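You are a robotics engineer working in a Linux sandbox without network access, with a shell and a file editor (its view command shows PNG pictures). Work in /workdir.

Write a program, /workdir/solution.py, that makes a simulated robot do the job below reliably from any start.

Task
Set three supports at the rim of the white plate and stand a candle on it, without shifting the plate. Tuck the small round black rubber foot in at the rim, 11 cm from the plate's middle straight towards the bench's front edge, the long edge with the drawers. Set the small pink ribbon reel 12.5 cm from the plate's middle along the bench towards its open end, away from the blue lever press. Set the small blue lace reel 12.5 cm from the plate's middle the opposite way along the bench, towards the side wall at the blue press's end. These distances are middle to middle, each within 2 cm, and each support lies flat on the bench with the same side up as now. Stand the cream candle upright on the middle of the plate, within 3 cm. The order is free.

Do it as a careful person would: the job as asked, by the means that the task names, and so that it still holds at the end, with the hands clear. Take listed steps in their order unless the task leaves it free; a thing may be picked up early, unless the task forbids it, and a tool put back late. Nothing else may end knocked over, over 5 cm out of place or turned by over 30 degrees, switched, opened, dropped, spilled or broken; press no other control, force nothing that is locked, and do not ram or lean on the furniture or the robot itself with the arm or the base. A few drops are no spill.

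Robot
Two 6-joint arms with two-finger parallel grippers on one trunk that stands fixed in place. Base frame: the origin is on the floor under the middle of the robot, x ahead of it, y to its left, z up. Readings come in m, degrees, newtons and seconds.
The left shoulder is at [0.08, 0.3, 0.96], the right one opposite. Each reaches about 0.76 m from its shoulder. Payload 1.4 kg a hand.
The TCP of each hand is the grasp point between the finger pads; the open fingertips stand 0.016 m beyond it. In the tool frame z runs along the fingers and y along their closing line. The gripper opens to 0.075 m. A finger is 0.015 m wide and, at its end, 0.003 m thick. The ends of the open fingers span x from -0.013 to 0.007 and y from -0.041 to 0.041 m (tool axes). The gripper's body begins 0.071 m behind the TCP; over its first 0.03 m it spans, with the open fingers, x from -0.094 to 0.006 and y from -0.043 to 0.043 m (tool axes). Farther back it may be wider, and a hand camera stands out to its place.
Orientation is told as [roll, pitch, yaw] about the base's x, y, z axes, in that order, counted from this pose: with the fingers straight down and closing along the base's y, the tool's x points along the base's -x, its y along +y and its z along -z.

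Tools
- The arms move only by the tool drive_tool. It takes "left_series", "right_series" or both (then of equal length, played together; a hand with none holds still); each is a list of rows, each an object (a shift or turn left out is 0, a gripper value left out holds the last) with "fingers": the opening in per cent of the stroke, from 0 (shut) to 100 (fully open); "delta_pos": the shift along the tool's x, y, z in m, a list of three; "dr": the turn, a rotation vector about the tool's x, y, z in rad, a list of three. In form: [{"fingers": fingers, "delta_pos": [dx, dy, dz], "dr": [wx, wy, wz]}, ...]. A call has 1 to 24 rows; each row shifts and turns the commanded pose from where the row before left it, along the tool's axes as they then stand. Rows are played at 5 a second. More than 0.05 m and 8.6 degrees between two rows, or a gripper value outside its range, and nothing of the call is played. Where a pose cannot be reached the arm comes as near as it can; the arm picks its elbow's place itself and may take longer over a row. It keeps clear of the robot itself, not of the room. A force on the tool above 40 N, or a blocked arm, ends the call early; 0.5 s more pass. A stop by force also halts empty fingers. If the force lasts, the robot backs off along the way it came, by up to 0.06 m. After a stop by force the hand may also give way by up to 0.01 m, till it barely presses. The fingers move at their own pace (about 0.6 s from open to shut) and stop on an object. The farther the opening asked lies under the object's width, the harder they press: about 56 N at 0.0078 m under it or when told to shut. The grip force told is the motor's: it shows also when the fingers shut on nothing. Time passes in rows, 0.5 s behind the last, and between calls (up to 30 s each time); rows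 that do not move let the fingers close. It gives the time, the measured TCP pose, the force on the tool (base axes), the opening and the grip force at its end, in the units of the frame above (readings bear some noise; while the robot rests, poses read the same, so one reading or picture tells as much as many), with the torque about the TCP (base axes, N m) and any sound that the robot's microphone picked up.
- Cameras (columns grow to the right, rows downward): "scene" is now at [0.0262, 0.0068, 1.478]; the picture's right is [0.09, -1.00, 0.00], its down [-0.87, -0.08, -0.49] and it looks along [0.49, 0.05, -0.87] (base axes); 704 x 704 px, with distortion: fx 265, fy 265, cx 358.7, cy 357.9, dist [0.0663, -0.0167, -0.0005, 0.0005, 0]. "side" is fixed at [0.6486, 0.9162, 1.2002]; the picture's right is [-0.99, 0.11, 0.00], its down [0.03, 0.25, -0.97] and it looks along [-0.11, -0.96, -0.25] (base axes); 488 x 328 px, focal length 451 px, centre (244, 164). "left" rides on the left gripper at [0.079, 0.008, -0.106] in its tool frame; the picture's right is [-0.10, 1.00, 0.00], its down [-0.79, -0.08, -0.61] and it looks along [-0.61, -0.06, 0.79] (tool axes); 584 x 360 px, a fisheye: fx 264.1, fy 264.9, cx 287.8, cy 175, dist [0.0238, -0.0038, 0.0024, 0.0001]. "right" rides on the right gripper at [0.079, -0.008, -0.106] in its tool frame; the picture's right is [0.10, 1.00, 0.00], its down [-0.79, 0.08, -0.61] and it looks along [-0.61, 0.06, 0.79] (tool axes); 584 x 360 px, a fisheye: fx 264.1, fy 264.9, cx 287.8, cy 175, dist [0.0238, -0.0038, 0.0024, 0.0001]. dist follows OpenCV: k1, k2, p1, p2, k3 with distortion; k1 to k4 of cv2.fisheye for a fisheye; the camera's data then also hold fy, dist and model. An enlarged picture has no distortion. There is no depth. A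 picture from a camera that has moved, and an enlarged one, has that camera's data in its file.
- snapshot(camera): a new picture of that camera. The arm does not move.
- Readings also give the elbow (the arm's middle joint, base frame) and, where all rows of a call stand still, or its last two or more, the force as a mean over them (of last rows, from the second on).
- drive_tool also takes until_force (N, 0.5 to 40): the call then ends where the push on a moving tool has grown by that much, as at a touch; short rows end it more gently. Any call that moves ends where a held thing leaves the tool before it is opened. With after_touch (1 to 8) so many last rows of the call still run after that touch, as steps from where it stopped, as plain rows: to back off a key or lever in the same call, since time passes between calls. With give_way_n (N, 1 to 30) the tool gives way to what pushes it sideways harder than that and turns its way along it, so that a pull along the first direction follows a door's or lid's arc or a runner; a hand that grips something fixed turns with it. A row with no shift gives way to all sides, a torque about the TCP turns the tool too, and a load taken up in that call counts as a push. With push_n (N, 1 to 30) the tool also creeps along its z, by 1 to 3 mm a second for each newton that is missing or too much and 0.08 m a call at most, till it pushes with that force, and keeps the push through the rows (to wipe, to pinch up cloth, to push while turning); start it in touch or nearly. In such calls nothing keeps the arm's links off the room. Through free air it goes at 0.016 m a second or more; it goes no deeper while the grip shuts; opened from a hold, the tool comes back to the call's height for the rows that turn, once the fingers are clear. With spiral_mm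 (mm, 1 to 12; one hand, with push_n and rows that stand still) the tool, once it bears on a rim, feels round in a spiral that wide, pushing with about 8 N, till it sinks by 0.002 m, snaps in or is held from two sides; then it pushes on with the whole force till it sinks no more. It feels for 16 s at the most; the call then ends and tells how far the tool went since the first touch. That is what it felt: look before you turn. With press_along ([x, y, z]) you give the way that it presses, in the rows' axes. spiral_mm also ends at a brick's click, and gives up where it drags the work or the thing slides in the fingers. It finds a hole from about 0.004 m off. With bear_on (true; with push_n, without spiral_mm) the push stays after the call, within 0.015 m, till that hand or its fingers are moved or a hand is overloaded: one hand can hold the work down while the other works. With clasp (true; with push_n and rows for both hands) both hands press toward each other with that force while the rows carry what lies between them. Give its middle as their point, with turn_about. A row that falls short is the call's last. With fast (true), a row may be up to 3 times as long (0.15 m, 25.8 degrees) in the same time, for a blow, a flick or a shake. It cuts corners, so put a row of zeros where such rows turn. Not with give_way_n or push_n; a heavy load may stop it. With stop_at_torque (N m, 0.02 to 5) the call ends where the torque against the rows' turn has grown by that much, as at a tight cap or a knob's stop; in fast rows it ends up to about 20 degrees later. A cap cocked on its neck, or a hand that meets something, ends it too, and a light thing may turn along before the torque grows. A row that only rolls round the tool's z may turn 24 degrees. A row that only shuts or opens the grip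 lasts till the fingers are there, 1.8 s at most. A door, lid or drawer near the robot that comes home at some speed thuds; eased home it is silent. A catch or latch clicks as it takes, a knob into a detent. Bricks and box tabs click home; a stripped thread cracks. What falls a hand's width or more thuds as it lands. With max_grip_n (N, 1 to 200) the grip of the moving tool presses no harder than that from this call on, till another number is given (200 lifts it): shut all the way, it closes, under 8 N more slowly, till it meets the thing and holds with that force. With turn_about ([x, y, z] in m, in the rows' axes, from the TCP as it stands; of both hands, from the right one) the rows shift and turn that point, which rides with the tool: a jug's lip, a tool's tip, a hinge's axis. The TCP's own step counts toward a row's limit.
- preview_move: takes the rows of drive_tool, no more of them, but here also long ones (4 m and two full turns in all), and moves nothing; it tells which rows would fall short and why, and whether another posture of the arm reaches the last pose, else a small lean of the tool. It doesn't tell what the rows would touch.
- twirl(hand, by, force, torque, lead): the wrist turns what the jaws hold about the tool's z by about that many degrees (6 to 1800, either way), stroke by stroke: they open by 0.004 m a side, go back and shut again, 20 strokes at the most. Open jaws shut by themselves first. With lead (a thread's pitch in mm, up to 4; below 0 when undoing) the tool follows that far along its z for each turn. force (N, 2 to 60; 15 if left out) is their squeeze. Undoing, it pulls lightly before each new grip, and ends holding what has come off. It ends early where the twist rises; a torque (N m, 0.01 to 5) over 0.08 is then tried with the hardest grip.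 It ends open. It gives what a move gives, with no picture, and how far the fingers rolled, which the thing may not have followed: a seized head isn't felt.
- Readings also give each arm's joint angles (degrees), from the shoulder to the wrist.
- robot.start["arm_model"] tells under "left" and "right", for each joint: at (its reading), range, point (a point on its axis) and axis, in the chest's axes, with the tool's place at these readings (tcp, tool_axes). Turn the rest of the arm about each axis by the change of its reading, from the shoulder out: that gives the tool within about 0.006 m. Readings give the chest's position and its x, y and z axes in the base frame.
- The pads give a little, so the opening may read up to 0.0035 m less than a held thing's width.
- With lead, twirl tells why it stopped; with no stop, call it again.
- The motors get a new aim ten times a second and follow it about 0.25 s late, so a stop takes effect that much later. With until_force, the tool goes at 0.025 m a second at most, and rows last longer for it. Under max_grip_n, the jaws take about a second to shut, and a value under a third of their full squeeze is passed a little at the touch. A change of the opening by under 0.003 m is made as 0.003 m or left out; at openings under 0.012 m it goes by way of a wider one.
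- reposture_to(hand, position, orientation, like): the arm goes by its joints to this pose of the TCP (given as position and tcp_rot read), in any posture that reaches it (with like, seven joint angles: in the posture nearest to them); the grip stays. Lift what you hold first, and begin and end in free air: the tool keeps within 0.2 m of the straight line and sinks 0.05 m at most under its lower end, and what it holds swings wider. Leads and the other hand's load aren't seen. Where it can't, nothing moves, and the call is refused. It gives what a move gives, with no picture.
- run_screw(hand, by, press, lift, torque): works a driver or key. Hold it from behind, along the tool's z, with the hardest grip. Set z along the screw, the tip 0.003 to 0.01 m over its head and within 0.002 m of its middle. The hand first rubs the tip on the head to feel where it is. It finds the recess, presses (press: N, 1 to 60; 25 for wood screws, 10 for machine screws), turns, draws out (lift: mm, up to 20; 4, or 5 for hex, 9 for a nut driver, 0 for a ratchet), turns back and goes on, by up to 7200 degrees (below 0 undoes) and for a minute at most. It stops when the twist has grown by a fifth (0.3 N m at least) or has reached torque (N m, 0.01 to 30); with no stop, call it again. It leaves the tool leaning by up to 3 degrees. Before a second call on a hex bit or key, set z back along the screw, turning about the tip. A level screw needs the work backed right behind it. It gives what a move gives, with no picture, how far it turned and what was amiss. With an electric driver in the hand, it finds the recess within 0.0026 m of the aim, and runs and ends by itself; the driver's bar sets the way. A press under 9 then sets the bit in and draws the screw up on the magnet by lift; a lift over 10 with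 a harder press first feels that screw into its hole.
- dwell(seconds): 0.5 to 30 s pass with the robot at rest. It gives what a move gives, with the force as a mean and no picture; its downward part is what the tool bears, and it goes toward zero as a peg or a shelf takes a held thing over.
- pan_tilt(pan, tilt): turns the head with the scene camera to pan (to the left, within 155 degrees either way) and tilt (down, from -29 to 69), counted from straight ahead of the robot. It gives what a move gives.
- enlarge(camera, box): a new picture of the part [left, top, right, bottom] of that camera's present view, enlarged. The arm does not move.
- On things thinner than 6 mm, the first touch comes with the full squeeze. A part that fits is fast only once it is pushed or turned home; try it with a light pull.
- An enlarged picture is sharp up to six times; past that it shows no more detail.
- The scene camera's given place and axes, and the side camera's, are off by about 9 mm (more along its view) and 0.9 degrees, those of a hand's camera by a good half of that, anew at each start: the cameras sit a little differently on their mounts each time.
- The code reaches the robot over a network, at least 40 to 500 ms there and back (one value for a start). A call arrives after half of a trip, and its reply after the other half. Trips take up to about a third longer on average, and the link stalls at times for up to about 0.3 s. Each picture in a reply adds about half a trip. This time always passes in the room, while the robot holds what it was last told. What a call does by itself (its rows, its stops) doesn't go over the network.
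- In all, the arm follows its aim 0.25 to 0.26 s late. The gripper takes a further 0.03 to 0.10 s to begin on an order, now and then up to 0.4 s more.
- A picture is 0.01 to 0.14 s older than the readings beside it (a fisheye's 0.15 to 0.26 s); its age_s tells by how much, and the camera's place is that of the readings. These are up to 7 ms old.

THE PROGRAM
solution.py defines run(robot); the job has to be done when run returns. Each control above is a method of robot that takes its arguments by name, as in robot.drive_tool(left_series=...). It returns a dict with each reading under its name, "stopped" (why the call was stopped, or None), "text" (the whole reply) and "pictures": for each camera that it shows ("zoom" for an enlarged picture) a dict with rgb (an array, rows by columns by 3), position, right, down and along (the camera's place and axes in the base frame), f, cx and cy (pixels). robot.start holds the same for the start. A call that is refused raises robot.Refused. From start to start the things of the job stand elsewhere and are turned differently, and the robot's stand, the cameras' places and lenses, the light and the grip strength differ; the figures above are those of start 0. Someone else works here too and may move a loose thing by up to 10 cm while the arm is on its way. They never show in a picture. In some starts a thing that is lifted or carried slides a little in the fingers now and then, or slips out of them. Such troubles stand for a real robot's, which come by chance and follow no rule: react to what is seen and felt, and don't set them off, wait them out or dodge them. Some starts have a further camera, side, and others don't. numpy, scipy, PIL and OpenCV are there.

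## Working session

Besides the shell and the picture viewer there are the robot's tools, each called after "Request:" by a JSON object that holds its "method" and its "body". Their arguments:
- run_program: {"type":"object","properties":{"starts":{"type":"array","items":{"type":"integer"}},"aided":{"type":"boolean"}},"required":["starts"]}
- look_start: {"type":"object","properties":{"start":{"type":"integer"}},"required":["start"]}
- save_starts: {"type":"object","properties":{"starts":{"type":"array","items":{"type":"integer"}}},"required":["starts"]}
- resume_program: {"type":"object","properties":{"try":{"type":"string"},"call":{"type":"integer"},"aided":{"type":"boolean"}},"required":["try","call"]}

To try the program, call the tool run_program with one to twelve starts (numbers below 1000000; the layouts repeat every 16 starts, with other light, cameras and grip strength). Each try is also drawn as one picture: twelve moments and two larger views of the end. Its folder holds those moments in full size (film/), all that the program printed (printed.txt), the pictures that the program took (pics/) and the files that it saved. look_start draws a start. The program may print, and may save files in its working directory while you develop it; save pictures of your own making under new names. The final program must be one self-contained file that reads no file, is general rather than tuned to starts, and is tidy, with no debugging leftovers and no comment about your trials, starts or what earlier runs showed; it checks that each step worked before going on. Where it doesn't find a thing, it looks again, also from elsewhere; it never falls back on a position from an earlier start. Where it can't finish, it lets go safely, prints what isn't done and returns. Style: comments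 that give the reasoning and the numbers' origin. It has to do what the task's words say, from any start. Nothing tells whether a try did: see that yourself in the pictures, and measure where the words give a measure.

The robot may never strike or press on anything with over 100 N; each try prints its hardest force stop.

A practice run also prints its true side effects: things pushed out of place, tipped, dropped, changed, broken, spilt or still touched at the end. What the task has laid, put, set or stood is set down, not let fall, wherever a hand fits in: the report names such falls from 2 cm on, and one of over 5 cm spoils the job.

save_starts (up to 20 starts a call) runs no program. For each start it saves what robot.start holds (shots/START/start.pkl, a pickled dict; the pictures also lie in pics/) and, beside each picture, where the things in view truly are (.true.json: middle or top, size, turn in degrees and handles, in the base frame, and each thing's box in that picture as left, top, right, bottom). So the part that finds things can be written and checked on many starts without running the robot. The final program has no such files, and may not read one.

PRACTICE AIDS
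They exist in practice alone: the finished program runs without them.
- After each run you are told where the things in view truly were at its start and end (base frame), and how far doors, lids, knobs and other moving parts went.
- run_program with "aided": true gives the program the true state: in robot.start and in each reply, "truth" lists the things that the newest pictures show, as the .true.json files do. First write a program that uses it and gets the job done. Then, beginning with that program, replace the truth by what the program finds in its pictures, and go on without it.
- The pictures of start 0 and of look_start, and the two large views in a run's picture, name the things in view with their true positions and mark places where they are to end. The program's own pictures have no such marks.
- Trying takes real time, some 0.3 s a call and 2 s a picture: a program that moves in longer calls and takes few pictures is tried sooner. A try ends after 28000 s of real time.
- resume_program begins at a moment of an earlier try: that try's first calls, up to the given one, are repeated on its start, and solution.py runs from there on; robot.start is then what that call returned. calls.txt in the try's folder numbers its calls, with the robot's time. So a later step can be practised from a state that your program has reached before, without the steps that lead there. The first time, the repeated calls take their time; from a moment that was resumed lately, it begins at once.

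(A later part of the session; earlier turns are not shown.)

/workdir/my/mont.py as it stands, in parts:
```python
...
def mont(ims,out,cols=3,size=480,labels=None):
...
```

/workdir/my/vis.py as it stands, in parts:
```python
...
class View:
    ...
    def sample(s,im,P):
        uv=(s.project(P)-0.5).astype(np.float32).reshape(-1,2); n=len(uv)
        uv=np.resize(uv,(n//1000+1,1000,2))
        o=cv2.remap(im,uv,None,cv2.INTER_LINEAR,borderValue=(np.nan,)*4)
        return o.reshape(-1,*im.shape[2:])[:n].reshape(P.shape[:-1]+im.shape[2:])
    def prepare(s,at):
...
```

```bash
cd /workdir; cat my/vis.py; cat my/tips.py
```

```text
import numpy as np, cv2
from scipy.spatial.transform import Rotation as Rot
UP=np.array([0.,0.,1.])
SIZE={'plate':(0.105,0.024),'candle':(0.024,0.100),'ribbon reel':(0.016,0.020),'lace reel':(0.016,0.020),'rubber foot':(0.011,0.009)}
BAND=0.0146; FLANGE=0.0015; RIM=0.002
def unit(v): return v/np.maximum(np.linalg.norm(v,axis=-1,keepdims=True),1e-12)
def ramp(x,a,b): return np.clip((x-a)/(b-a),0,1)
class View:
    def __init__(s,pic,wood_at=None):
        s.pic=pic; s.origin=np.array(pic['position'],float)
        s.axes=np.c_[pic['right'],pic['down'],pic['along']]
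        s.log=np.log(cv2.GaussianBlur(pic['rgb'].astype(np.float32),(0,0),0.7)+10)
        s.blind=np.zeros(s.log.shape[:2],np.uint8)
        if pic.get('model')=='fisheye':
            v,u=np.indices(s.blind.shape); s.blind[np.hypot(u-pic['cx'],v-pic['cy'])>290]=1
    def project(s,P):
        c=s.pic; x,y,z=np.moveaxis((P-s.origin)@s.axes,-1,0); z=np.maximum(z,1e-3); d=c.get('dist')
        if c.get('model')=='fisheye':
            r=np.hypot(x,y)+1e-12; t=np.arctan2(r,z); t2=t*t
            k=t*(1+t2*(d[0]+t2*(d[1]+t2*(d[2]+t2*d[3]))))/r; u,v=x*k,y*k
        else:
            u,v=x/z,y/z
            if d is not None:
                r2=np.minimum(u*u+v*v,3); k=1+r2*(d[0]+r2*(d[1]+r2*d[4]))
                u,v=u*k+2*d[2]*u*v+d[3]*(r2+2*u*u),v*k+d[2]*(r2+2*v*v)+2*d[3]*u*v
        return np.stack([c['cx']+c['f']*u,c['cy']+c.get('fy',c['f'])*v],-1)
    def sample(s,im,P):
        uv=(s.project(P)-0.5).astype(np.float32).reshape(-1,2); n=len(uv)
        uv=np.resize(uv,(n//1000+1,1000,2))
        o=cv2.remap(im,uv,None,cv2.INTER_LINEAR,borderValue=(np.nan,)*4)
        return o.reshape(-1,*im.shape[2:])[:n].reshape(P.shape[:-1]+im.shape[2:])
    def prepare(s,at):
        s.log[s.blind>0]=np.nan
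        g=np.linspace(-.17,.17,35); P=np.stack(np.meshgrid(g,g,[0]),-1).reshape(-1,3)+at
        c=s.sample(s.log,P); c=c[np.isfinite(c[:,0])]
        y=(c[:,0]+c[:,1])/2-c[:,2]
        s.wood=np.median(c[y>=np.percentile(y,50)],0)
        d=s.log-s.wood
        s.light=d.mean(-1); s.red=d[...,0]-d[...,1]; s.blue=d[...,2]-(d[...,0]+d[...,1])/2
        q=np.exp(d); s.colour=np.dstack([.5*q.mean(-1),q[...,0]-q[...,1],q[...,2]-(q[...,0]+q[...,1])/2])
    def likeness(s,name):
        if name=='plate': return ramp(s.blue,.13,.27)*ramp(s.light,-.8,-.45)
        if name=='candle': return ramp(s.blue,.04,.18)*ramp(s.light,-.8,-.45)
        if name=='ribbon reel': return ramp(s.red,.05,.17)*ramp(s.blue,.1,.24)
        if name=='lace reel': return ramp(s.blue,.4,.7)*ramp(-s.red,.05,.2)
        return ramp(-s.light,.8,1.25)*ramp(-s.blue,-1.0,-.7)
# r_lo,z_lo,r_side,r_hi,z_hi
SHAPE={'plate':[.105,.022,0,.105,.0235],'candle':[.0235,.001,.0238,.023,.099],'reel':[.0144,.002,.0144,.0157,.018],'rubber foot':[.0103,.0006,.0108,.0103,.0084]}
def outline(name,base,axis,eye,n=14):
    r0,z0,w,r1,z1=SHAPE['reel' if 'reel' in name else name]; base=np.asarray(base)[...,None,:]
    to=eye-base; rise=(to@axis)[...,None]; to=to-rise*axis
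    far=np.linalg.norm(to,axis=-1,keepdims=True); to=to/far; side=np.cross(axis,to)
    t=np.linspace(-1,1,2*n if name=='plate' else n)[:,None]; P=[];T=[]
    def arc(rad,z,ang,sense):
        P.append(base+rad*(np.cos(ang)*to+np.sin(ang)*side)+z*axis)
        T.append(sense*(np.cos(ang)*side-np.sin(ang)*to))
    edge=np.arccos(np.minimum(r0/far,.95))
    if name=='plate':
        arc(r0,z0,t*edge*.96,1); arc(r1,z1,np.pi+t*(np.pi-edge)*.96,1)
    else:
        arc(r0,z0,t*edge*.8,1)
        if 'reel' in name: arc(r1,z1,t*edge*.65,-1)
        else:
            above=rise>z1
            arc(r1,z1,np.where(above,np.pi+t*(np.pi-edge)*.85,t*edge*.8),np.where(above,1,-1))
        k=int(n*SIDE[name]+.5); z=z0+(z1-z0)*np.linspace(.1,.6 if 'reel' in name else .9,k)[:,None]
        for sg in(1,-1):
            P.append(base+w*(np.cos(edge)*to+sg*np.sin(edge)*side)+z*axis)
            T.append(np.broadcast_to(sg*axis,P[-1].shape))
    P=np.concatenate(P,-2);T=np.concatenate(T,-2)
    return P,unit(np.cross(T,eye-P))
SIDE={'candle':1.5,'ribbon reel':.4,'lace reel':.4,'rubber foot':.25}
DEPTH={'plate':.004,'candle':.005,'ribbon reel':.0025,'lace reel':.0025,'rubber foot':.003}
def match(v,like,name,bases,axis,d=None):
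    P,M=outline(name,bases,axis,v.origin,7); d=d or DEPTH[name]
    i,o=v.sample(like,P-d*M),v.sample(like,P+d*M)
    c=i*(1-o)-.5*(1-i); ok=np.isfinite(c)
    return np.nansum(c,-1)/np.maximum(ok.sum(-1),.6*c.shape[-1])
def search(v,like,name,centre,span,zspan,axis=UP):
    st=DEPTH[name]; g=np.arange(-span,span+1e-6,st*1.3); gz=np.arange(-zspan,zspan+1e-6,st)
    B=np.stack(np.meshgrid(g,g,gz),-1).reshape(-1,3)+centre
    r,h=SIZE[name]; C=B+axis*h*.45+(name!='plate')*r*.9*unit((v.origin-B)*[1,1,0])
    if name!='plate': B=B[v.sample(like,C)>.3]
    if not len(B): return centre,-1
    sc=np.concatenate([match(v,like,name,B[i:i+4000],axis) for i in range(0,len(B),4000)])
    i=np.argmax(sc); return B[i],sc[i]
def edges(v,like,name,base,axis,reach):
    P,M=outline(name,base,axis,v.origin,20)
    px=np.linalg.norm(P-v.origin,axis=-1,keepdims=True)/v.pic['f']
    n=int(max(reach/px.mean(),2)*2)+6
    s=np.arange(-n,n+1)*.5*px
    Q=P[:,None]+s[...,None]*M[:,None]
    c=v.sample(v.colour,Q); l=v.sample(like,Q)
    jump=np.linalg.norm(c[:,8:-4]-c[:,4:-8],axis=-1)
    ins=l[:,:-12]; out=l[:,12:]
    g=np.nan_to_num(jump*(.15+ins)*(1.3-out))*np.exp(-.7*np.linspace(-1,1,jump.shape[1])**2)
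    k=np.argmax(g,1); i=np.arange(len(k)); strength=g[i,k]
    for _ in range(3):
        k=np.clip(k,1,g.shape[1]-2); a,b,d=(jump[i,k+j] for j in(-1,0,1))
        off=np.nan_to_num(np.clip((a-d)/np.minimum(2*(a-2*b+d),-1e-6),-1,1)); at=k+off
        k=np.rint(at).astype(int)
    ok=np.isfinite(l[i,k]+l[i,k+12]+l[:,n])
    w=np.where(ok,ramp(strength,.008,.04),0)
    return P,M,(at+6-n)*.5*px[:,0],w,px[:,0],ok
def fit(v,like,name,base,axis=UP,lean=.07,shift=.03):
    b0,a0=np.array(base,float),np.array(axis,float); base,axis=b0.copy(),a0.copy()
    for reach in (2,1.5,1,.7,.4,.4):
        reach*=DEPTH[name]
        P,M,s,w,px,ok=edges(v,like,name,base,axis,reach)
        J=np.c_[M,np.cross(P-base,M)]; x=np.zeros(6)
        pw=1/np.r_[np.broadcast_to(shift,3),lean,lean,lean]**2; x0=np.r_[b0-base,np.cross(axis,a0)]
        sig=np.hypot(.7*px,.0004)
        for it in range(8):
            e=s-J@x; W=w/sig**2/(1+(e/np.maximum(1.5*sig,reach*.7**it))**2)/3
            H=J.T@(W[:,None]*J)+np.diag(pw)
            x=np.linalg.solve(H,J.T@(W*s)+pw*x0)
        base=base+x[:3]; axis=Rot.from_rotvec(x[3:]).apply(axis)
    good=(w>.5)&(abs(s-J@x)<2*sig)
    return dict(base=base,axis=axis,good=good.sum()/max(ok.sum(),1),seen=ok.mean(),cov=np.linalg.inv(H),E=P+s[:,None]*M,inl=good,ok=ok,sig=sig)
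def draw(v,im,name,f,col=(0,255,0)):
    P,_=outline(name,f['base'],f['axis'],v.origin,20)
    for p in v.project(P): cv2.circle(im,tuple(int(round(a-.5)) for a in np.clip(p,-9e3,9e3)),0,col,1)
    for p,g,o in zip(v.project(f['E']),f['inl'],f['ok']):
        if o and not g: cv2.circle(im,tuple(int(round(a-.5)) for a in p),1,(0,0,255),-1)
def finger_points(width,sg):
    P=[]
    for z,xf in[(.016,-.006),(.008,-.013),(0,-.019),(-.012,-.029),(-.031,-.049),(-.046,-.09),(-.06,-.09)]:
        t=.003+.33*(.016-z)
        for x,tt in[(.007+.05*(.016-z),t),(xf,max(.003,.4*t))]:
            P+=[[x,sg*width/2,z],[x,sg*(width/2+tt),z]]
    return np.array(P)
def mask_hand(v,p,R,width,grow):
    for sg in(1,-1):
        uv=v.project(p+finger_points(width,sg)@R.T)
        cv2.fillConvexPoly(v.blind,cv2.convexHull(np.clip(uv,-3000,3000).astype(np.int32)),1)
    k=int(grow*v.pic['f']/.14)*2+1
    v.blind=cv2.dilate(v.blind,cv2.getStructuringElement(cv2.MORPH_ELLIPSE,(k,k)))
import sys,time,warnings; sys.path.insert(0,'my'); warnings.simplefilter('ignore')
from base import *; from vis import *; from mont import mont
from scipy.optimize import least_squares
np.set_printoptions(suppress=True,linewidth=200,precision=1)
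TIP=np.array([.005,.0015,.016])
def tips(pic,p,R,width):
    v=View(pic); grey=cv2.GaussianBlur(pic['rgb'].astype(np.float32).mean(-1),(0,0),.6)
    pts=[];uv=[];crops=[]
    for sg in(-1,1):
        P=p+R@(TIP*[1,sg,1]+[0,sg*width/2,0]); u0,v0=v.project(P); mm=pic['f']/np.linalg.norm(P-v.origin)/1000
        r=int(14*mm); a,b=int(u0)-r,int(v0)-r
        if a<0 or b<0: return
        w=grey[b:b+2*r,a:a+2*r]
        if w.shape!=(2*r,2*r): return
        w=cv2.resize(w,None,fx=4,fy=4,interpolation=cv2.INTER_CUBIC)
        dark,back=np.percentile(w[-8:],8),np.median(w)
        if back<2.2*dark: return
        n,lab=cv2.connectedComponents((w<.6*dark+.4*back).astype(np.uint8))
        k=np.argmax(np.bincount(lab[-1],minlength=2)[1:])+1
        ys,xs=np.nonzero(lab==k); top=ys<ys.min()+4*mm*1.0
        if ys.min()==0: return
        uv.append([a+(xs[top].mean()+.5)/4,b+(ys[top].mean()+.5)/4]); pts.append(P)
        im=cv2.resize(pic['rgb'][b:b+2*r,a:a+2*r,::-1],(160,160)); cv2.circle(im,(int((uv[-1][0]-a)*80/r),int((uv[-1][1]-b)*80/r)),2,(0,0,255),-1); crops.append(im)
    o=least_squares(lambda d:(v.project(np.array(pts)-R@d)-uv).ravel(),np.zeros(3),x_scale=.001)
    return o.x,np.abs(o.fun).max()/mm,crops
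D=[];ims=[]
for s in range(16):
    st=pickle.load(open(f'shots/{s}/start.pkl','rb'))
    for h in('left','right'):
        o=tips(st['pictures'][h],*pose(st,h),st[h+'_width'])
        if o: D.append(o[0]); print(s,h,o[0]*1000,round(o[1],1),end=' | ')
print('\nmedian',np.median(D,0)*1000,'mean',np.mean(D,0)*1000,np.std(D,0)*1000)
for s in '1,3,4,6,12,13'.split(','):
    log=pickle.load(open(f'runs/004_start{s}/log.pkl','rb')); out={'left':[],'right':[]}
    for tag,k,r in log:
        if 'left_position' in r: last=r
        if not(('pick' in tag or 'place' in tag) and tag.endswith('z')): continue
        h=k['camera']; o=tips(list(r['pictures'].values())[0],*pose(last,h),last[h+'_width'])
        if o: out[h].append(str(np.r_[o[0]*1000,o[1]]))
        if o and tag.endswith('reel pick1 z'): ims+=o[2]
    for h in out: print(s,h,*out[h])
mont(ims,'my/m.png',10,160)
```

View /workdir/start0/pics/000_scene.png

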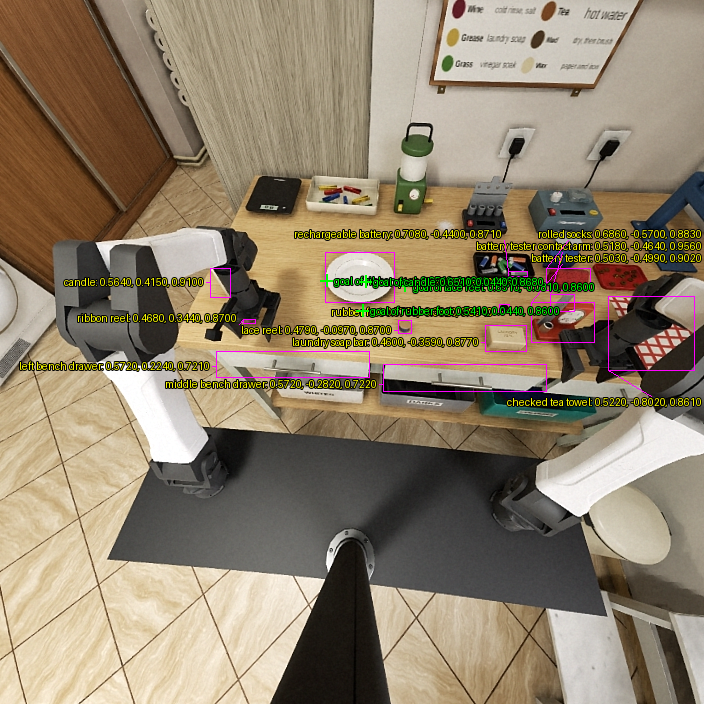

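```bash
cd /workdir; cat my/e3.py; cat my/t2.py; cat my/mont.py; python3 -c "
import pickle,json
s=pickle.load(open('shots/0/start.pkl','rb'))
print(s['arm_model']['left'])
print(s['arm_model']['right'])
print(open('shots/0/pics/'+[f for f in __import__('os').listdir('shots/0/pics') if 'scene.true' in f][0]).read()[:3000].replace('\n','').replace('  ',''))
"
```

```text
def ext(side,p,R):
    b=np.array([0.06,0.3*side,0.96])
    W=p-0.1665*R[:,2]-0.0441*R[:,0]
    d=W-b; a=np.array([d[0],d[1],0]);a/=np.linalg.norm(a)
    n=np.array([-a[1],a[0],0])
    z0=R[:,2]-n*(R[:,2]@n); z0/=np.linalg.norm(z0)
    return np.linalg.norm(W-0.074*z0-b-0.02*a)
def run(robot):
    x=X(robot)
    try: explore(x)
    finally: x.save()
def explore(x):
    up=np.array([0,0,.11])
    x.go(left=(x.cmd['left'][0]+up,x.cmd['left'][1]),right=(x.cmd['right'][0]+up,x.cmd['right'][1]))
    park={'left':([.27,.58,1.04],rot(50,20)),'right':([.27,-.58,1.04],rot(-50,20))}
    x.go(**park)
    x.call('pan_tilt',pan=0,tilt=50)
    r=x.call('snapshot','scene',camera='scene'); sc=r['pictures']['scene']; T=truth(r)
    for y in(.27,0,-.27):
        u,v=project(sc,[T['plate'][0]-.08,y,.86])[0]; w=sc['f']*.27
        x.call('enlarge','scenez',camera='scene',box=[int(u-w),int(v-w),int(u+w),int(v+w)])
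    P=T['plate']
    def look(h,tag,at):
        r=x.call('snapshot',tag,camera=h); c=r['pictures'][h]
        u,v=project(c,at)[0]; u=np.clip(u,110,474); v=np.clip(v,110,250)
        x.call('enlarge',tag+' z',camera=h,box=[int(u-110),int(v-110),int(u+110),int(v+110)])
    for h,side,n,g in [('right',-1,'lace reel',P+[0,-.135,0]),('right',-1,'rubber foot',P+[-.12,0,0]),('left',1,'ribbon reel',P+[0,.135,0]),('left',1,'candle',P+[0,0,.07])]:
        O=T[n].copy()
        head=lambda q:np.degrees(np.arctan2(q[1]-.3*side,q[0]-.06))
        hg=head(g)
        t=next((t for t in range(25,70) if ext(side,g+[0,0,.05],rot(hg,t))<0.511),70)
        R=rot(head(O),t)
        if n=='candle':
            O[2]=.935; pts=[O-R[:,2]*.09,O-R[:,2]*.05]
        else: pts=[O+[0,0,.075],O+[0,0,.035]]
        hi=pts[0].copy(); hi[2]=1.04
        x.go(**{h:(hi,R)})
        for i,p in enumerate(pts):
            x.go(**{h:(p,R)}); look(h,f'{n} pick{i}',T[n])
        x.go(**{h:(hi,R)})
        R=rot(hg,t); hi=g-R[:,2]*.03; hi[2]=1.02
        x.go(**{h:(hi,R)})
        for i,dz in enumerate((.05,)):
            x.go(**{h:(g+[0,0,dz],R)},fingers=42 if n!='candle' else 64); look(h,f'{n} place{i}',g*.5+P*.5)
        x.call('snapshot',f'{n} scene',camera='scene')
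        x.go(**{h:(hi,R)},fingers=100)
        if n in('rubber foot','candle'): x.go(**{h:park[h]})
import sys,time; sys.path.insert(0,'my')
from base import *; from mont import mont; from vis import *
ims=[];lab=[]
np.set_printoptions(suppress=True,linewidth=200,precision=2)
def like2(v,name):
    if name=='plate': return ramp(v.blue,.05,.3)
    if name=='candle': return ramp(v.blue,.0,.2)
    if name=='ribbon reel': return ramp(v.red+v.blue,.15,.55)*ramp(v.red,0,.15)
    return v.likeness(name)
for s in '1,3,4,6,12,13'.split(','):
    log=pickle.load(open(f'runs/004_start{s}/log.pkl','rb')); T={}
    for tag,k,r in log:
        if 'left_position' in r: last=r
        if 'truth' in r: T.update(truth(r))
        if not(tag.endswith('pick1 z') or (tag.endswith('reel place0'))): continue
        h=k['camera']; pic=list(r['pictures'].values())[0]
        name='plate' if 'place' in tag else tag.split(' pick')[0]
        v=View(pic); p,R=pose(last,h); mask_hand(v,p,R,last[h+'_width'],.006)
        at=T[name]*[1,1,0]+[0,0,.86]
        try: v.prepare(at)
        except: continue
        like=like2(v,name)
        b,sc=search(v,like,name,at,.03,.02)
        f=fit(v,like,name,b)
        P,M=outline(name,f['base'],f['axis'],v.origin)
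        F=np.dstack([v.light,v.red,v.blue])
        i=v.sample(F,P-.003*M); o=v.sample(F,P+.004*M)
        q=lambda a:' '.join(str(np.nanpercentile(a[:,j],[10,50,90])) for j in range(3))
        print(f'{s:2s} {name[:6]:6s} m={sc:.2f} g={f["good"]:.2f} in {q(i)} out-blue {np.nanpercentile(o[:,2],[10,50,90])}')
        if name in('rubber foot','ribbon reel') and s in('3','4','6','12'):
            im=pic['rgb'][:,:,::-1].copy()
            if name=='rubber foot': im=(255*(im/255.)**.45).astype(np.uint8)
            u,w=v.project(f['base']+UP*SIZE[name][1]/2).astype(int); d=70 if name=='rubber foot' else 95
            draw(v,im,name,f); ims.append(im[max(w-d,0):w+d,max(u-d,0):u+d]); lab.append(s)
mont(ims,'my/m.png',4,380,lab)
import sys,cv2,numpy as np
def mont(ims,out,cols=3,size=480,labels=None):
    tiles=[]
    for i,im in enumerate(ims):
        if isinstance(im,str): im=cv2.imread(im)
        k=size/max(im.shape[:2]); im=cv2.resize(im,None,fx=k,fy=k,interpolation=cv2.INTER_AREA if k<1 else cv2.INTER_CUBIC)
        if labels: cv2.putText(im,str(labels[i]),(4,16),0,.5,(0,0,255),1)
        tiles.append(im)
    H=max(t.shape[0] for t in tiles);W=max(t.shape[1] for t in tiles)
    rows=(len(tiles)+cols-1)//cols
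    o=np.zeros((rows*H,cols*W,3),np.uint8)
    for i,t in enumerate(tiles): o[i//cols*H:i//cols*H+t.shape[0],i%cols*W:i%cols*W+t.shape[1]]=t
    cv2.imwrite(out,o)
if __name__=='__main__':
    mont(sys.argv[4:],sys.argv[1],int(sys.argv[2]),int(sys.argv[3]),[a.split('/')[-1] for a in sys.argv[4:]])
{'at': [-0.33, 26.69, 0.0, 93.0, 60.05, 89.73, -0.28], 'range': [[-148.0, 173.0], [-88.0, 118.0], [0.0, 0.0], [2.0, 175.0], [-88.0, 88.0], [2.0, 178.0], [-118.0, 118.0]], 'point': [[0.06, 0.3, -0.0409], [0.08, 0.3001, 0.0], [0.08, 0.3001, 0.0], [0.1986, 0.3008, 0.2359], [0.4411, 0.3021, 0.1666], [0.4809, 0.3024, 0.0928], [0.4416, 0.302, 0.0573]], 'axis': [[0.0, 0.0, -1.0], [-0.0057, 1.0, 0.0], [0.0, 0.0, 0.0], [-0.0057, 1.0, 0.0], [-0.0057, 1.0, 0.0], [1.0, 0.0057, 0.0045], [-0.0045, 0.0047, 1.0]], 'slides': [False, False, False, False, False, False, False], 'tcp': [0.3982, 0.3014, -0.0739], 'tool_axes': [[-1.0, -0.0007, -0.0045], [-0.0007, 1.0, -0.0047], [0.0045, -0.0047, -1.0]]}
{'at': [-31.57, 29.05, 0.0, 89.24, 61.1, 90.13, -31.39], 'range': [[-148.0, 173.0], [-88.0, 118.0], [0.0, 0.0], [2.0, 175.0], [-88.0, 88.0], [2.0, 178.0], [-118.0, 118.0]], 'point': [[0.06, -0.3, -0.0409], [0.0771, -0.3104, 0.0], [0.0771, -0.3104, 0.0], [0.1863, -0.3776, 0.2308], [0.3943, -0.5054, 0.1675], [0.4286, -0.5265, 0.0939], [0.3953, -0.5061, 0.0582]], 'axis': [[0.0, 0.0, 1.0], [0.5235, 0.852, 0.0], [0.0, 0.0, 0.0], [0.5235, 0.852, 0.0], [0.5235, 0.852, 0.0], [-0.852, 0.5235, -0.0106], [0.0078, -0.0075, -0.9999]], 'slides': [False, False, False, False, False, False, False], 'tcp': [0.3523, -0.507, -0.0731], 'tool_axes': [[-1.0, 0.003, -0.0079], [0.0031, 1.0, -0.0075], [0.0078, -0.0075, -0.9999]]}
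{"time_s": 0.0, "things": [{"name": "rubber foot", "centre": [0.575, -0.382, 0.864], "size": [0.022, 0.022, 0.009], "yaw": 122.0, "tilt": 0, "foot_top_z": [0.86, 0.869], "box": [499, 304, 509, 311]}, {"name": "bench front edge", "top": [0.505, -0.282, 0.86], "size": [1.545, 0.23], "yaw": -90.0}, {"name": "ribbon reel", "centre": [0.468, 0.344, 0.87], "size": [0.032, 0.032, 0.02], "yaw": 111.0, "tilt": 0, "foot_top_z": [0.86, 0.88], "box": [243, 319, 255, 323]}, {"name": "bench top", "top": [0.905, -0.282, 0.86], "size": [1.565, 0.52], "yaw": -90.0}, {"name": "lace reel", "centre": [0.479, -0.097, 0.87], "size": [0.032, 0.032, 0.02], "yaw": 155.0, "tilt": 0, "foot_top_z": [0.86, 0.88], "box": [398, 320, 411, 333]}, {"name": "candle", "centre": [0.564, 0.415, 0.91], "size": [0.048, 0.048, 0.1], "yaw": 48.0, "tilt": 0, "foot_top_z": [0.86, 0.96], "box": [210, 268, 230, 297]}, {"name": "plate", "centre": [0.651, 0.044, 0.872], "size": [0.21, 0.21, 0.024], "yaw": -90.0, "tilt": 0, "foot_top_z": [0.86, 0.884], "box": [325, 252, 394, 302]}, {"name": "battery tester test button", "centre": [0.488, -0.519, 0.877], "handles": [[0.488, -0.519, 0.879]], "moves": "slides", "axis": [0.0, 0.0, -1.0], "now": -0.0, "shut_open": [0.0, 0.002]}, {"name": "battery tester", "centre": [0.503, -0.499, 0.902], "size": [0.1, 0.065, 0.085], "yaw": -90.0, "tilt": 0, "foot_top_z": [0.86, 0.945], "box": [531, 302, 594, 342]}, {"name": "battery tester contact arm", "centre": [0.518, -0.464, 0.956], "handles": [[0.52, -0.464, 0.974]], "moves": "turns", "axis": [0.0, 1.0, 0.0], "pivot": [0.515, -0.499, 0.932], "now": 95.0, "shut_open": [0.0, 95.0], "box": [550, 294, 574, 311]}, {"name": "laundry soap bar", "centre": [0.46, -0.359, 0.877], "size": [0.085, 0.055, 0.034], "yaw": -90.0, "tilt": 0, "foot_top_z":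 [0.86, 0.894], "box": [485, 325, 526, 351]}, {"name": "left bench drawer", "centre": [0.572, 0.224, 0.721], "handles": [[0.372, 0.224, 0.746]], "moves": "slides", "axis": [-1.0, 0.0, 0.0], "now": 0.0, "shut_open": [0.0, 0.328], "box": [216, 351, 369, 377]}, {"name": "checked tea towel", "centre": [0.522, -0.802, 0.861], "corners": [[0.636, -0.922, 0.861], [0.641, -0.683, 0.861], [0.399, -0.676, 0.861], [0.395, -0.915, 0.861]], "top_z": 0.861, "own_corners": [[0.399, -0.676, 0.861], [0.395, -0.915, 0.861], [0.636, -0.922, 0.861], [0.641, -0.683, 0.861]], "lies_open": 1.0, "box": [608, 296, 694, 370]}, {"name": "rolled socks", "centre": [0.686, -0.57, 0.883], "corners": [[0.713, -0.611, 0.879], [0.713, -0.529, 0.879], [0.662, -0.529, 0.891], [0.662, -0.612, 0.891]], "top_z": 0.909, "box": [546, 268, 590, 290]}, {"name": "middle bench drawer", "centre": [0.572, -0.282, 0.722], "handles": [[0.372, -0.282, 0.746]], "moves": "slides", "axis": [-1.0, 0.0, 0.0], "now": 0.0, "shut_open": [0.0, 0.328], "box": [383, 364, 546, 391]}, {"name": "rechargeable battery", "centre": [0.708, -0.44, 0.871], "size": [0.014, 0.014, 0.05], "yaw": -174.0, "tilt": 90, "foot_top_z": [0.862, 0.879], "bo
```

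```bash
cd /workdir; cat > my/lay.py <<'E'
import json,glob,numpy as np
def things(s):
    d={}
    for f in glob.glob(f'shots/{s}/pics/*.true.json'):
        for t in json.load(open(f))['things']: d.setdefault(t['name'],t)
    return d
if __name__=='__main__':
  for s in range(16):
    d=things(s)
    f=lambda n:('%.3f,%6.3f'%tuple(d[n]['centre'][:2])) if n in d else '   ?        '
    e=d['bench front edge']; 
    print('%2d'%s,'P',f('plate'),'C',f('candle'),'Rib',f('ribbon reel'),'Lace',f('lace reel'),'Ft',f('rubber foot'),'Soap',f('laundry soap bar'),'Test',f('battery tester'),'edge %.2f end %.2f'%(e['top'][0]-.115,e['top'][1]+e['size'][0]/2))
E
python3 my/lay.py; python3 - <<'E'
import sys; sys.path.insert(0,'/workdir/my')
import pickle,cv2
from mont import mont
ims=[]
for s in (1,3,4,6,12,13):
    log=pickle.load(open(f'/workdir/runs/004_start{s}/log.pkl','rb'))
    for tag,k,r in log:
        if tag=='scene':
            im=r['pictures']['scene']['rgb'][:,:,::-1]; ims.append(im[130:480,80:680])
mont(ims,'/workdir/my/m.png',2,700)
E
```

```text
 0 P 0.651, 0.044 C 0.564, 0.415 Rib 0.468, 0.344 Lace 0.479,-0.097 Ft 0.575,-0.382 Soap 0.460,-0.359 Test 0.503,-0.499 edge 0.39 end 0.49
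 1 P 0.618,-0.012 C 0.539, 0.259 Rib 0.515, 0.384 Lace 0.514,-0.215 Ft 0.547,-0.262 Soap 0.410,-0.391 Test 0.453,-0.531 edge 0.34 end 0.44
 2 P 0.665,-0.051 C 0.493, 0.368 Rib 0.442, 0.273 Lace 0.407,-0.152 Ft 0.547,-0.365 Soap 0.460,-0.395 Test 0.503,-0.535 edge 0.39 end 0.44
 3 P 0.677, 0.104 C 0.484, 0.456 Rib 0.412, 0.370 Lace 0.495,-0.118 Ft 0.564,-0.333 Soap 0.460,-0.355 Test 0.503,-0.495 edge 0.39 end 0.59
 4 P 0.549,-0.087 C 0.512, 0.277 Rib 0.524, 0.350 Lace 0.337,-0.239 Ft 0.481,-0.308 Soap 0.357,-0.391 Test 0.403,-0.523 edge 0.29 end 0.49
 5 P 0.548,-0.012 C 0.448, 0.219 Rib 0.423, 0.363 Lace 0.442,-0.255 Ft 0.496,-0.344 Soap 0.360,-0.430 Test 0.403,-0.570 edge 0.29 end 0.39
 6 P 0.615,-0.054 C 0.506, 0.340 Rib 0.427, 0.227 Lace 0.438,-0.333 Ft 0.524,-0.375 Soap 0.410,-0.520 Test 0.453,-0.660 edge 0.34 end 0.34
 7 P 0.558,-0.176 C 0.481, 0.255 Rib 0.412, 0.099 Lace 0.447,-0.340 Ft 0.452,-0.438 Soap 0.360,-0.505 Test 0.403,-0.645 edge 0.29 end 0.44
 8 P 0.664,-0.040 C 0.566, 0.345 Rib 0.576, 0.267 Lace 0.439,-0.334 Ft 0.585,-0.310 Soap 0.460,-0.432 Test 0.503,-0.572 edge 0.39 end 0.44
 9 P 0.598,-0.098 C 0.530, 0.314 Rib 0.390, 0.169 Lace 0.448,-0.191 Ft 0.529,-0.304 Soap 0.410,-0.431 Test 0.453,-0.571 edge 0.34 end 0.44
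10 P 0.648, 0.075 C 0.620, 0.386 Rib 0.481, 0.309 Lace 0.606,-0.205 Ft 0.549,-0.303 Soap 0.460,-0.351 Test 0.503,-0.491 edge 0.39 end 0.44
11 P 0.575, 0.036 C 0.448, 0.394 Rib 0.401, 0.237 Lace 0.528,-0.141 Ft 0.491,-0.292 Soap 0.360,-0.360 Test 0.403,-0.500 edge 0.29 end 0.44
12 P 0.666,-0.109 C 0.547, 0.339 Rib 0.550, 0.136 Lace 0.483,-0.384 Ft 0.547,-0.267 Soap 0.432,-0.470 Test 0.475,-0.610 edge 0.39 end 0.44
13 P 0.641,-0.052 C 0.552, 0.316 Rib 0.466, 0.330 Lace 0.471,-0.126 Ft 0.546,-0.400 Soap 0.410,-0.392 Test 0.453,-0.532 edge 0.34 end 0.49
14 P 0.639,-0.007 C 0.504, 0.433 Rib 0.450, 0.260 Lace 0.474,-0.325 Ft 0.542,-0.352 Soap 0.410,-0.350 Test 0.453,-0.490 edge 0.34 end 0.44
15 P 0.633,-0.133 C 0.548, 0.214 Rib 0.481, 0.130 Lace 0.371,-0.180 Ft 0.537,-0.340 Soap 0.410,-0.446 Test 0.453,-0.586 edge 0.34 end 0.39
```

View /workdir/my/m.png

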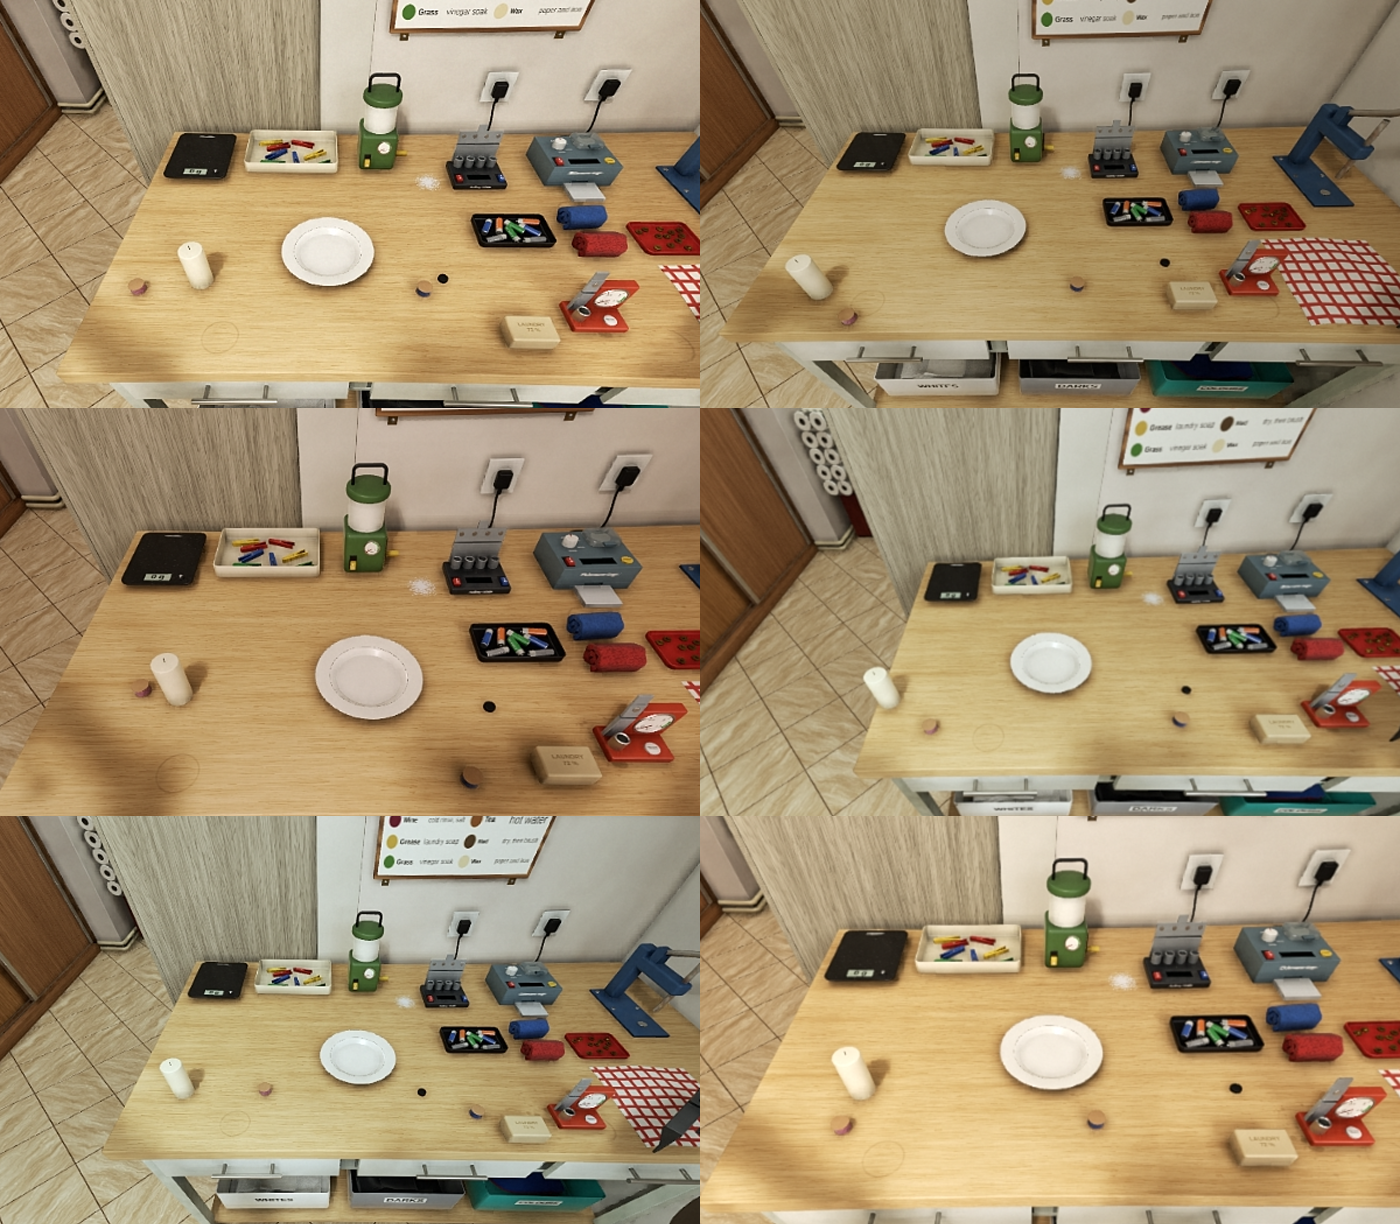

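```bash
cd /workdir; cat > my/t3.py <<'E'
import sys,warnings; sys.path.insert(0,'my'); warnings.simplefilter('ignore')
from base import *; from vis import *; from mont import mont
ims=[]
xs=np.arange(.85,.2,-.003); ys=np.arange(.65,-.75,-.003)
G=np.stack(np.meshgrid(xs,ys,[.86],indexing='ij'),-1)[:,:,0]
for s in (1,3,4,6,12,13):
    log=pickle.load(open(f'runs/004_start{s}/log.pkl','rb'))
    for tag,k,r in log:
        if tag=='scene':
            v=View(r['pictures']['scene']); v.prepare(np.array([.52,0,.86]))
            rgb=v.sample(r['pictures']['scene']['rgb'].astype(np.float32),G)
            F=v.sample(np.dstack([v.light,v.red,v.blue]),G)
            ims.append(np.nan_to_num(rgb[...,::-1]).astype(np.uint8))
            ims.append(np.clip(np.nan_to_num(128+F[...,2]*600),0,255).astype(np.uint8)[...,None].repeat(3,-1))
            ims.append(np.clip(np.nan_to_num(128+F[...,0]*200),0,255).astype(np.uint8)[...,None].repeat(3,-1))
mont(ims,'my/m.png',3,520)
E
python3 my/t3.py
```

```text
(no output)
```

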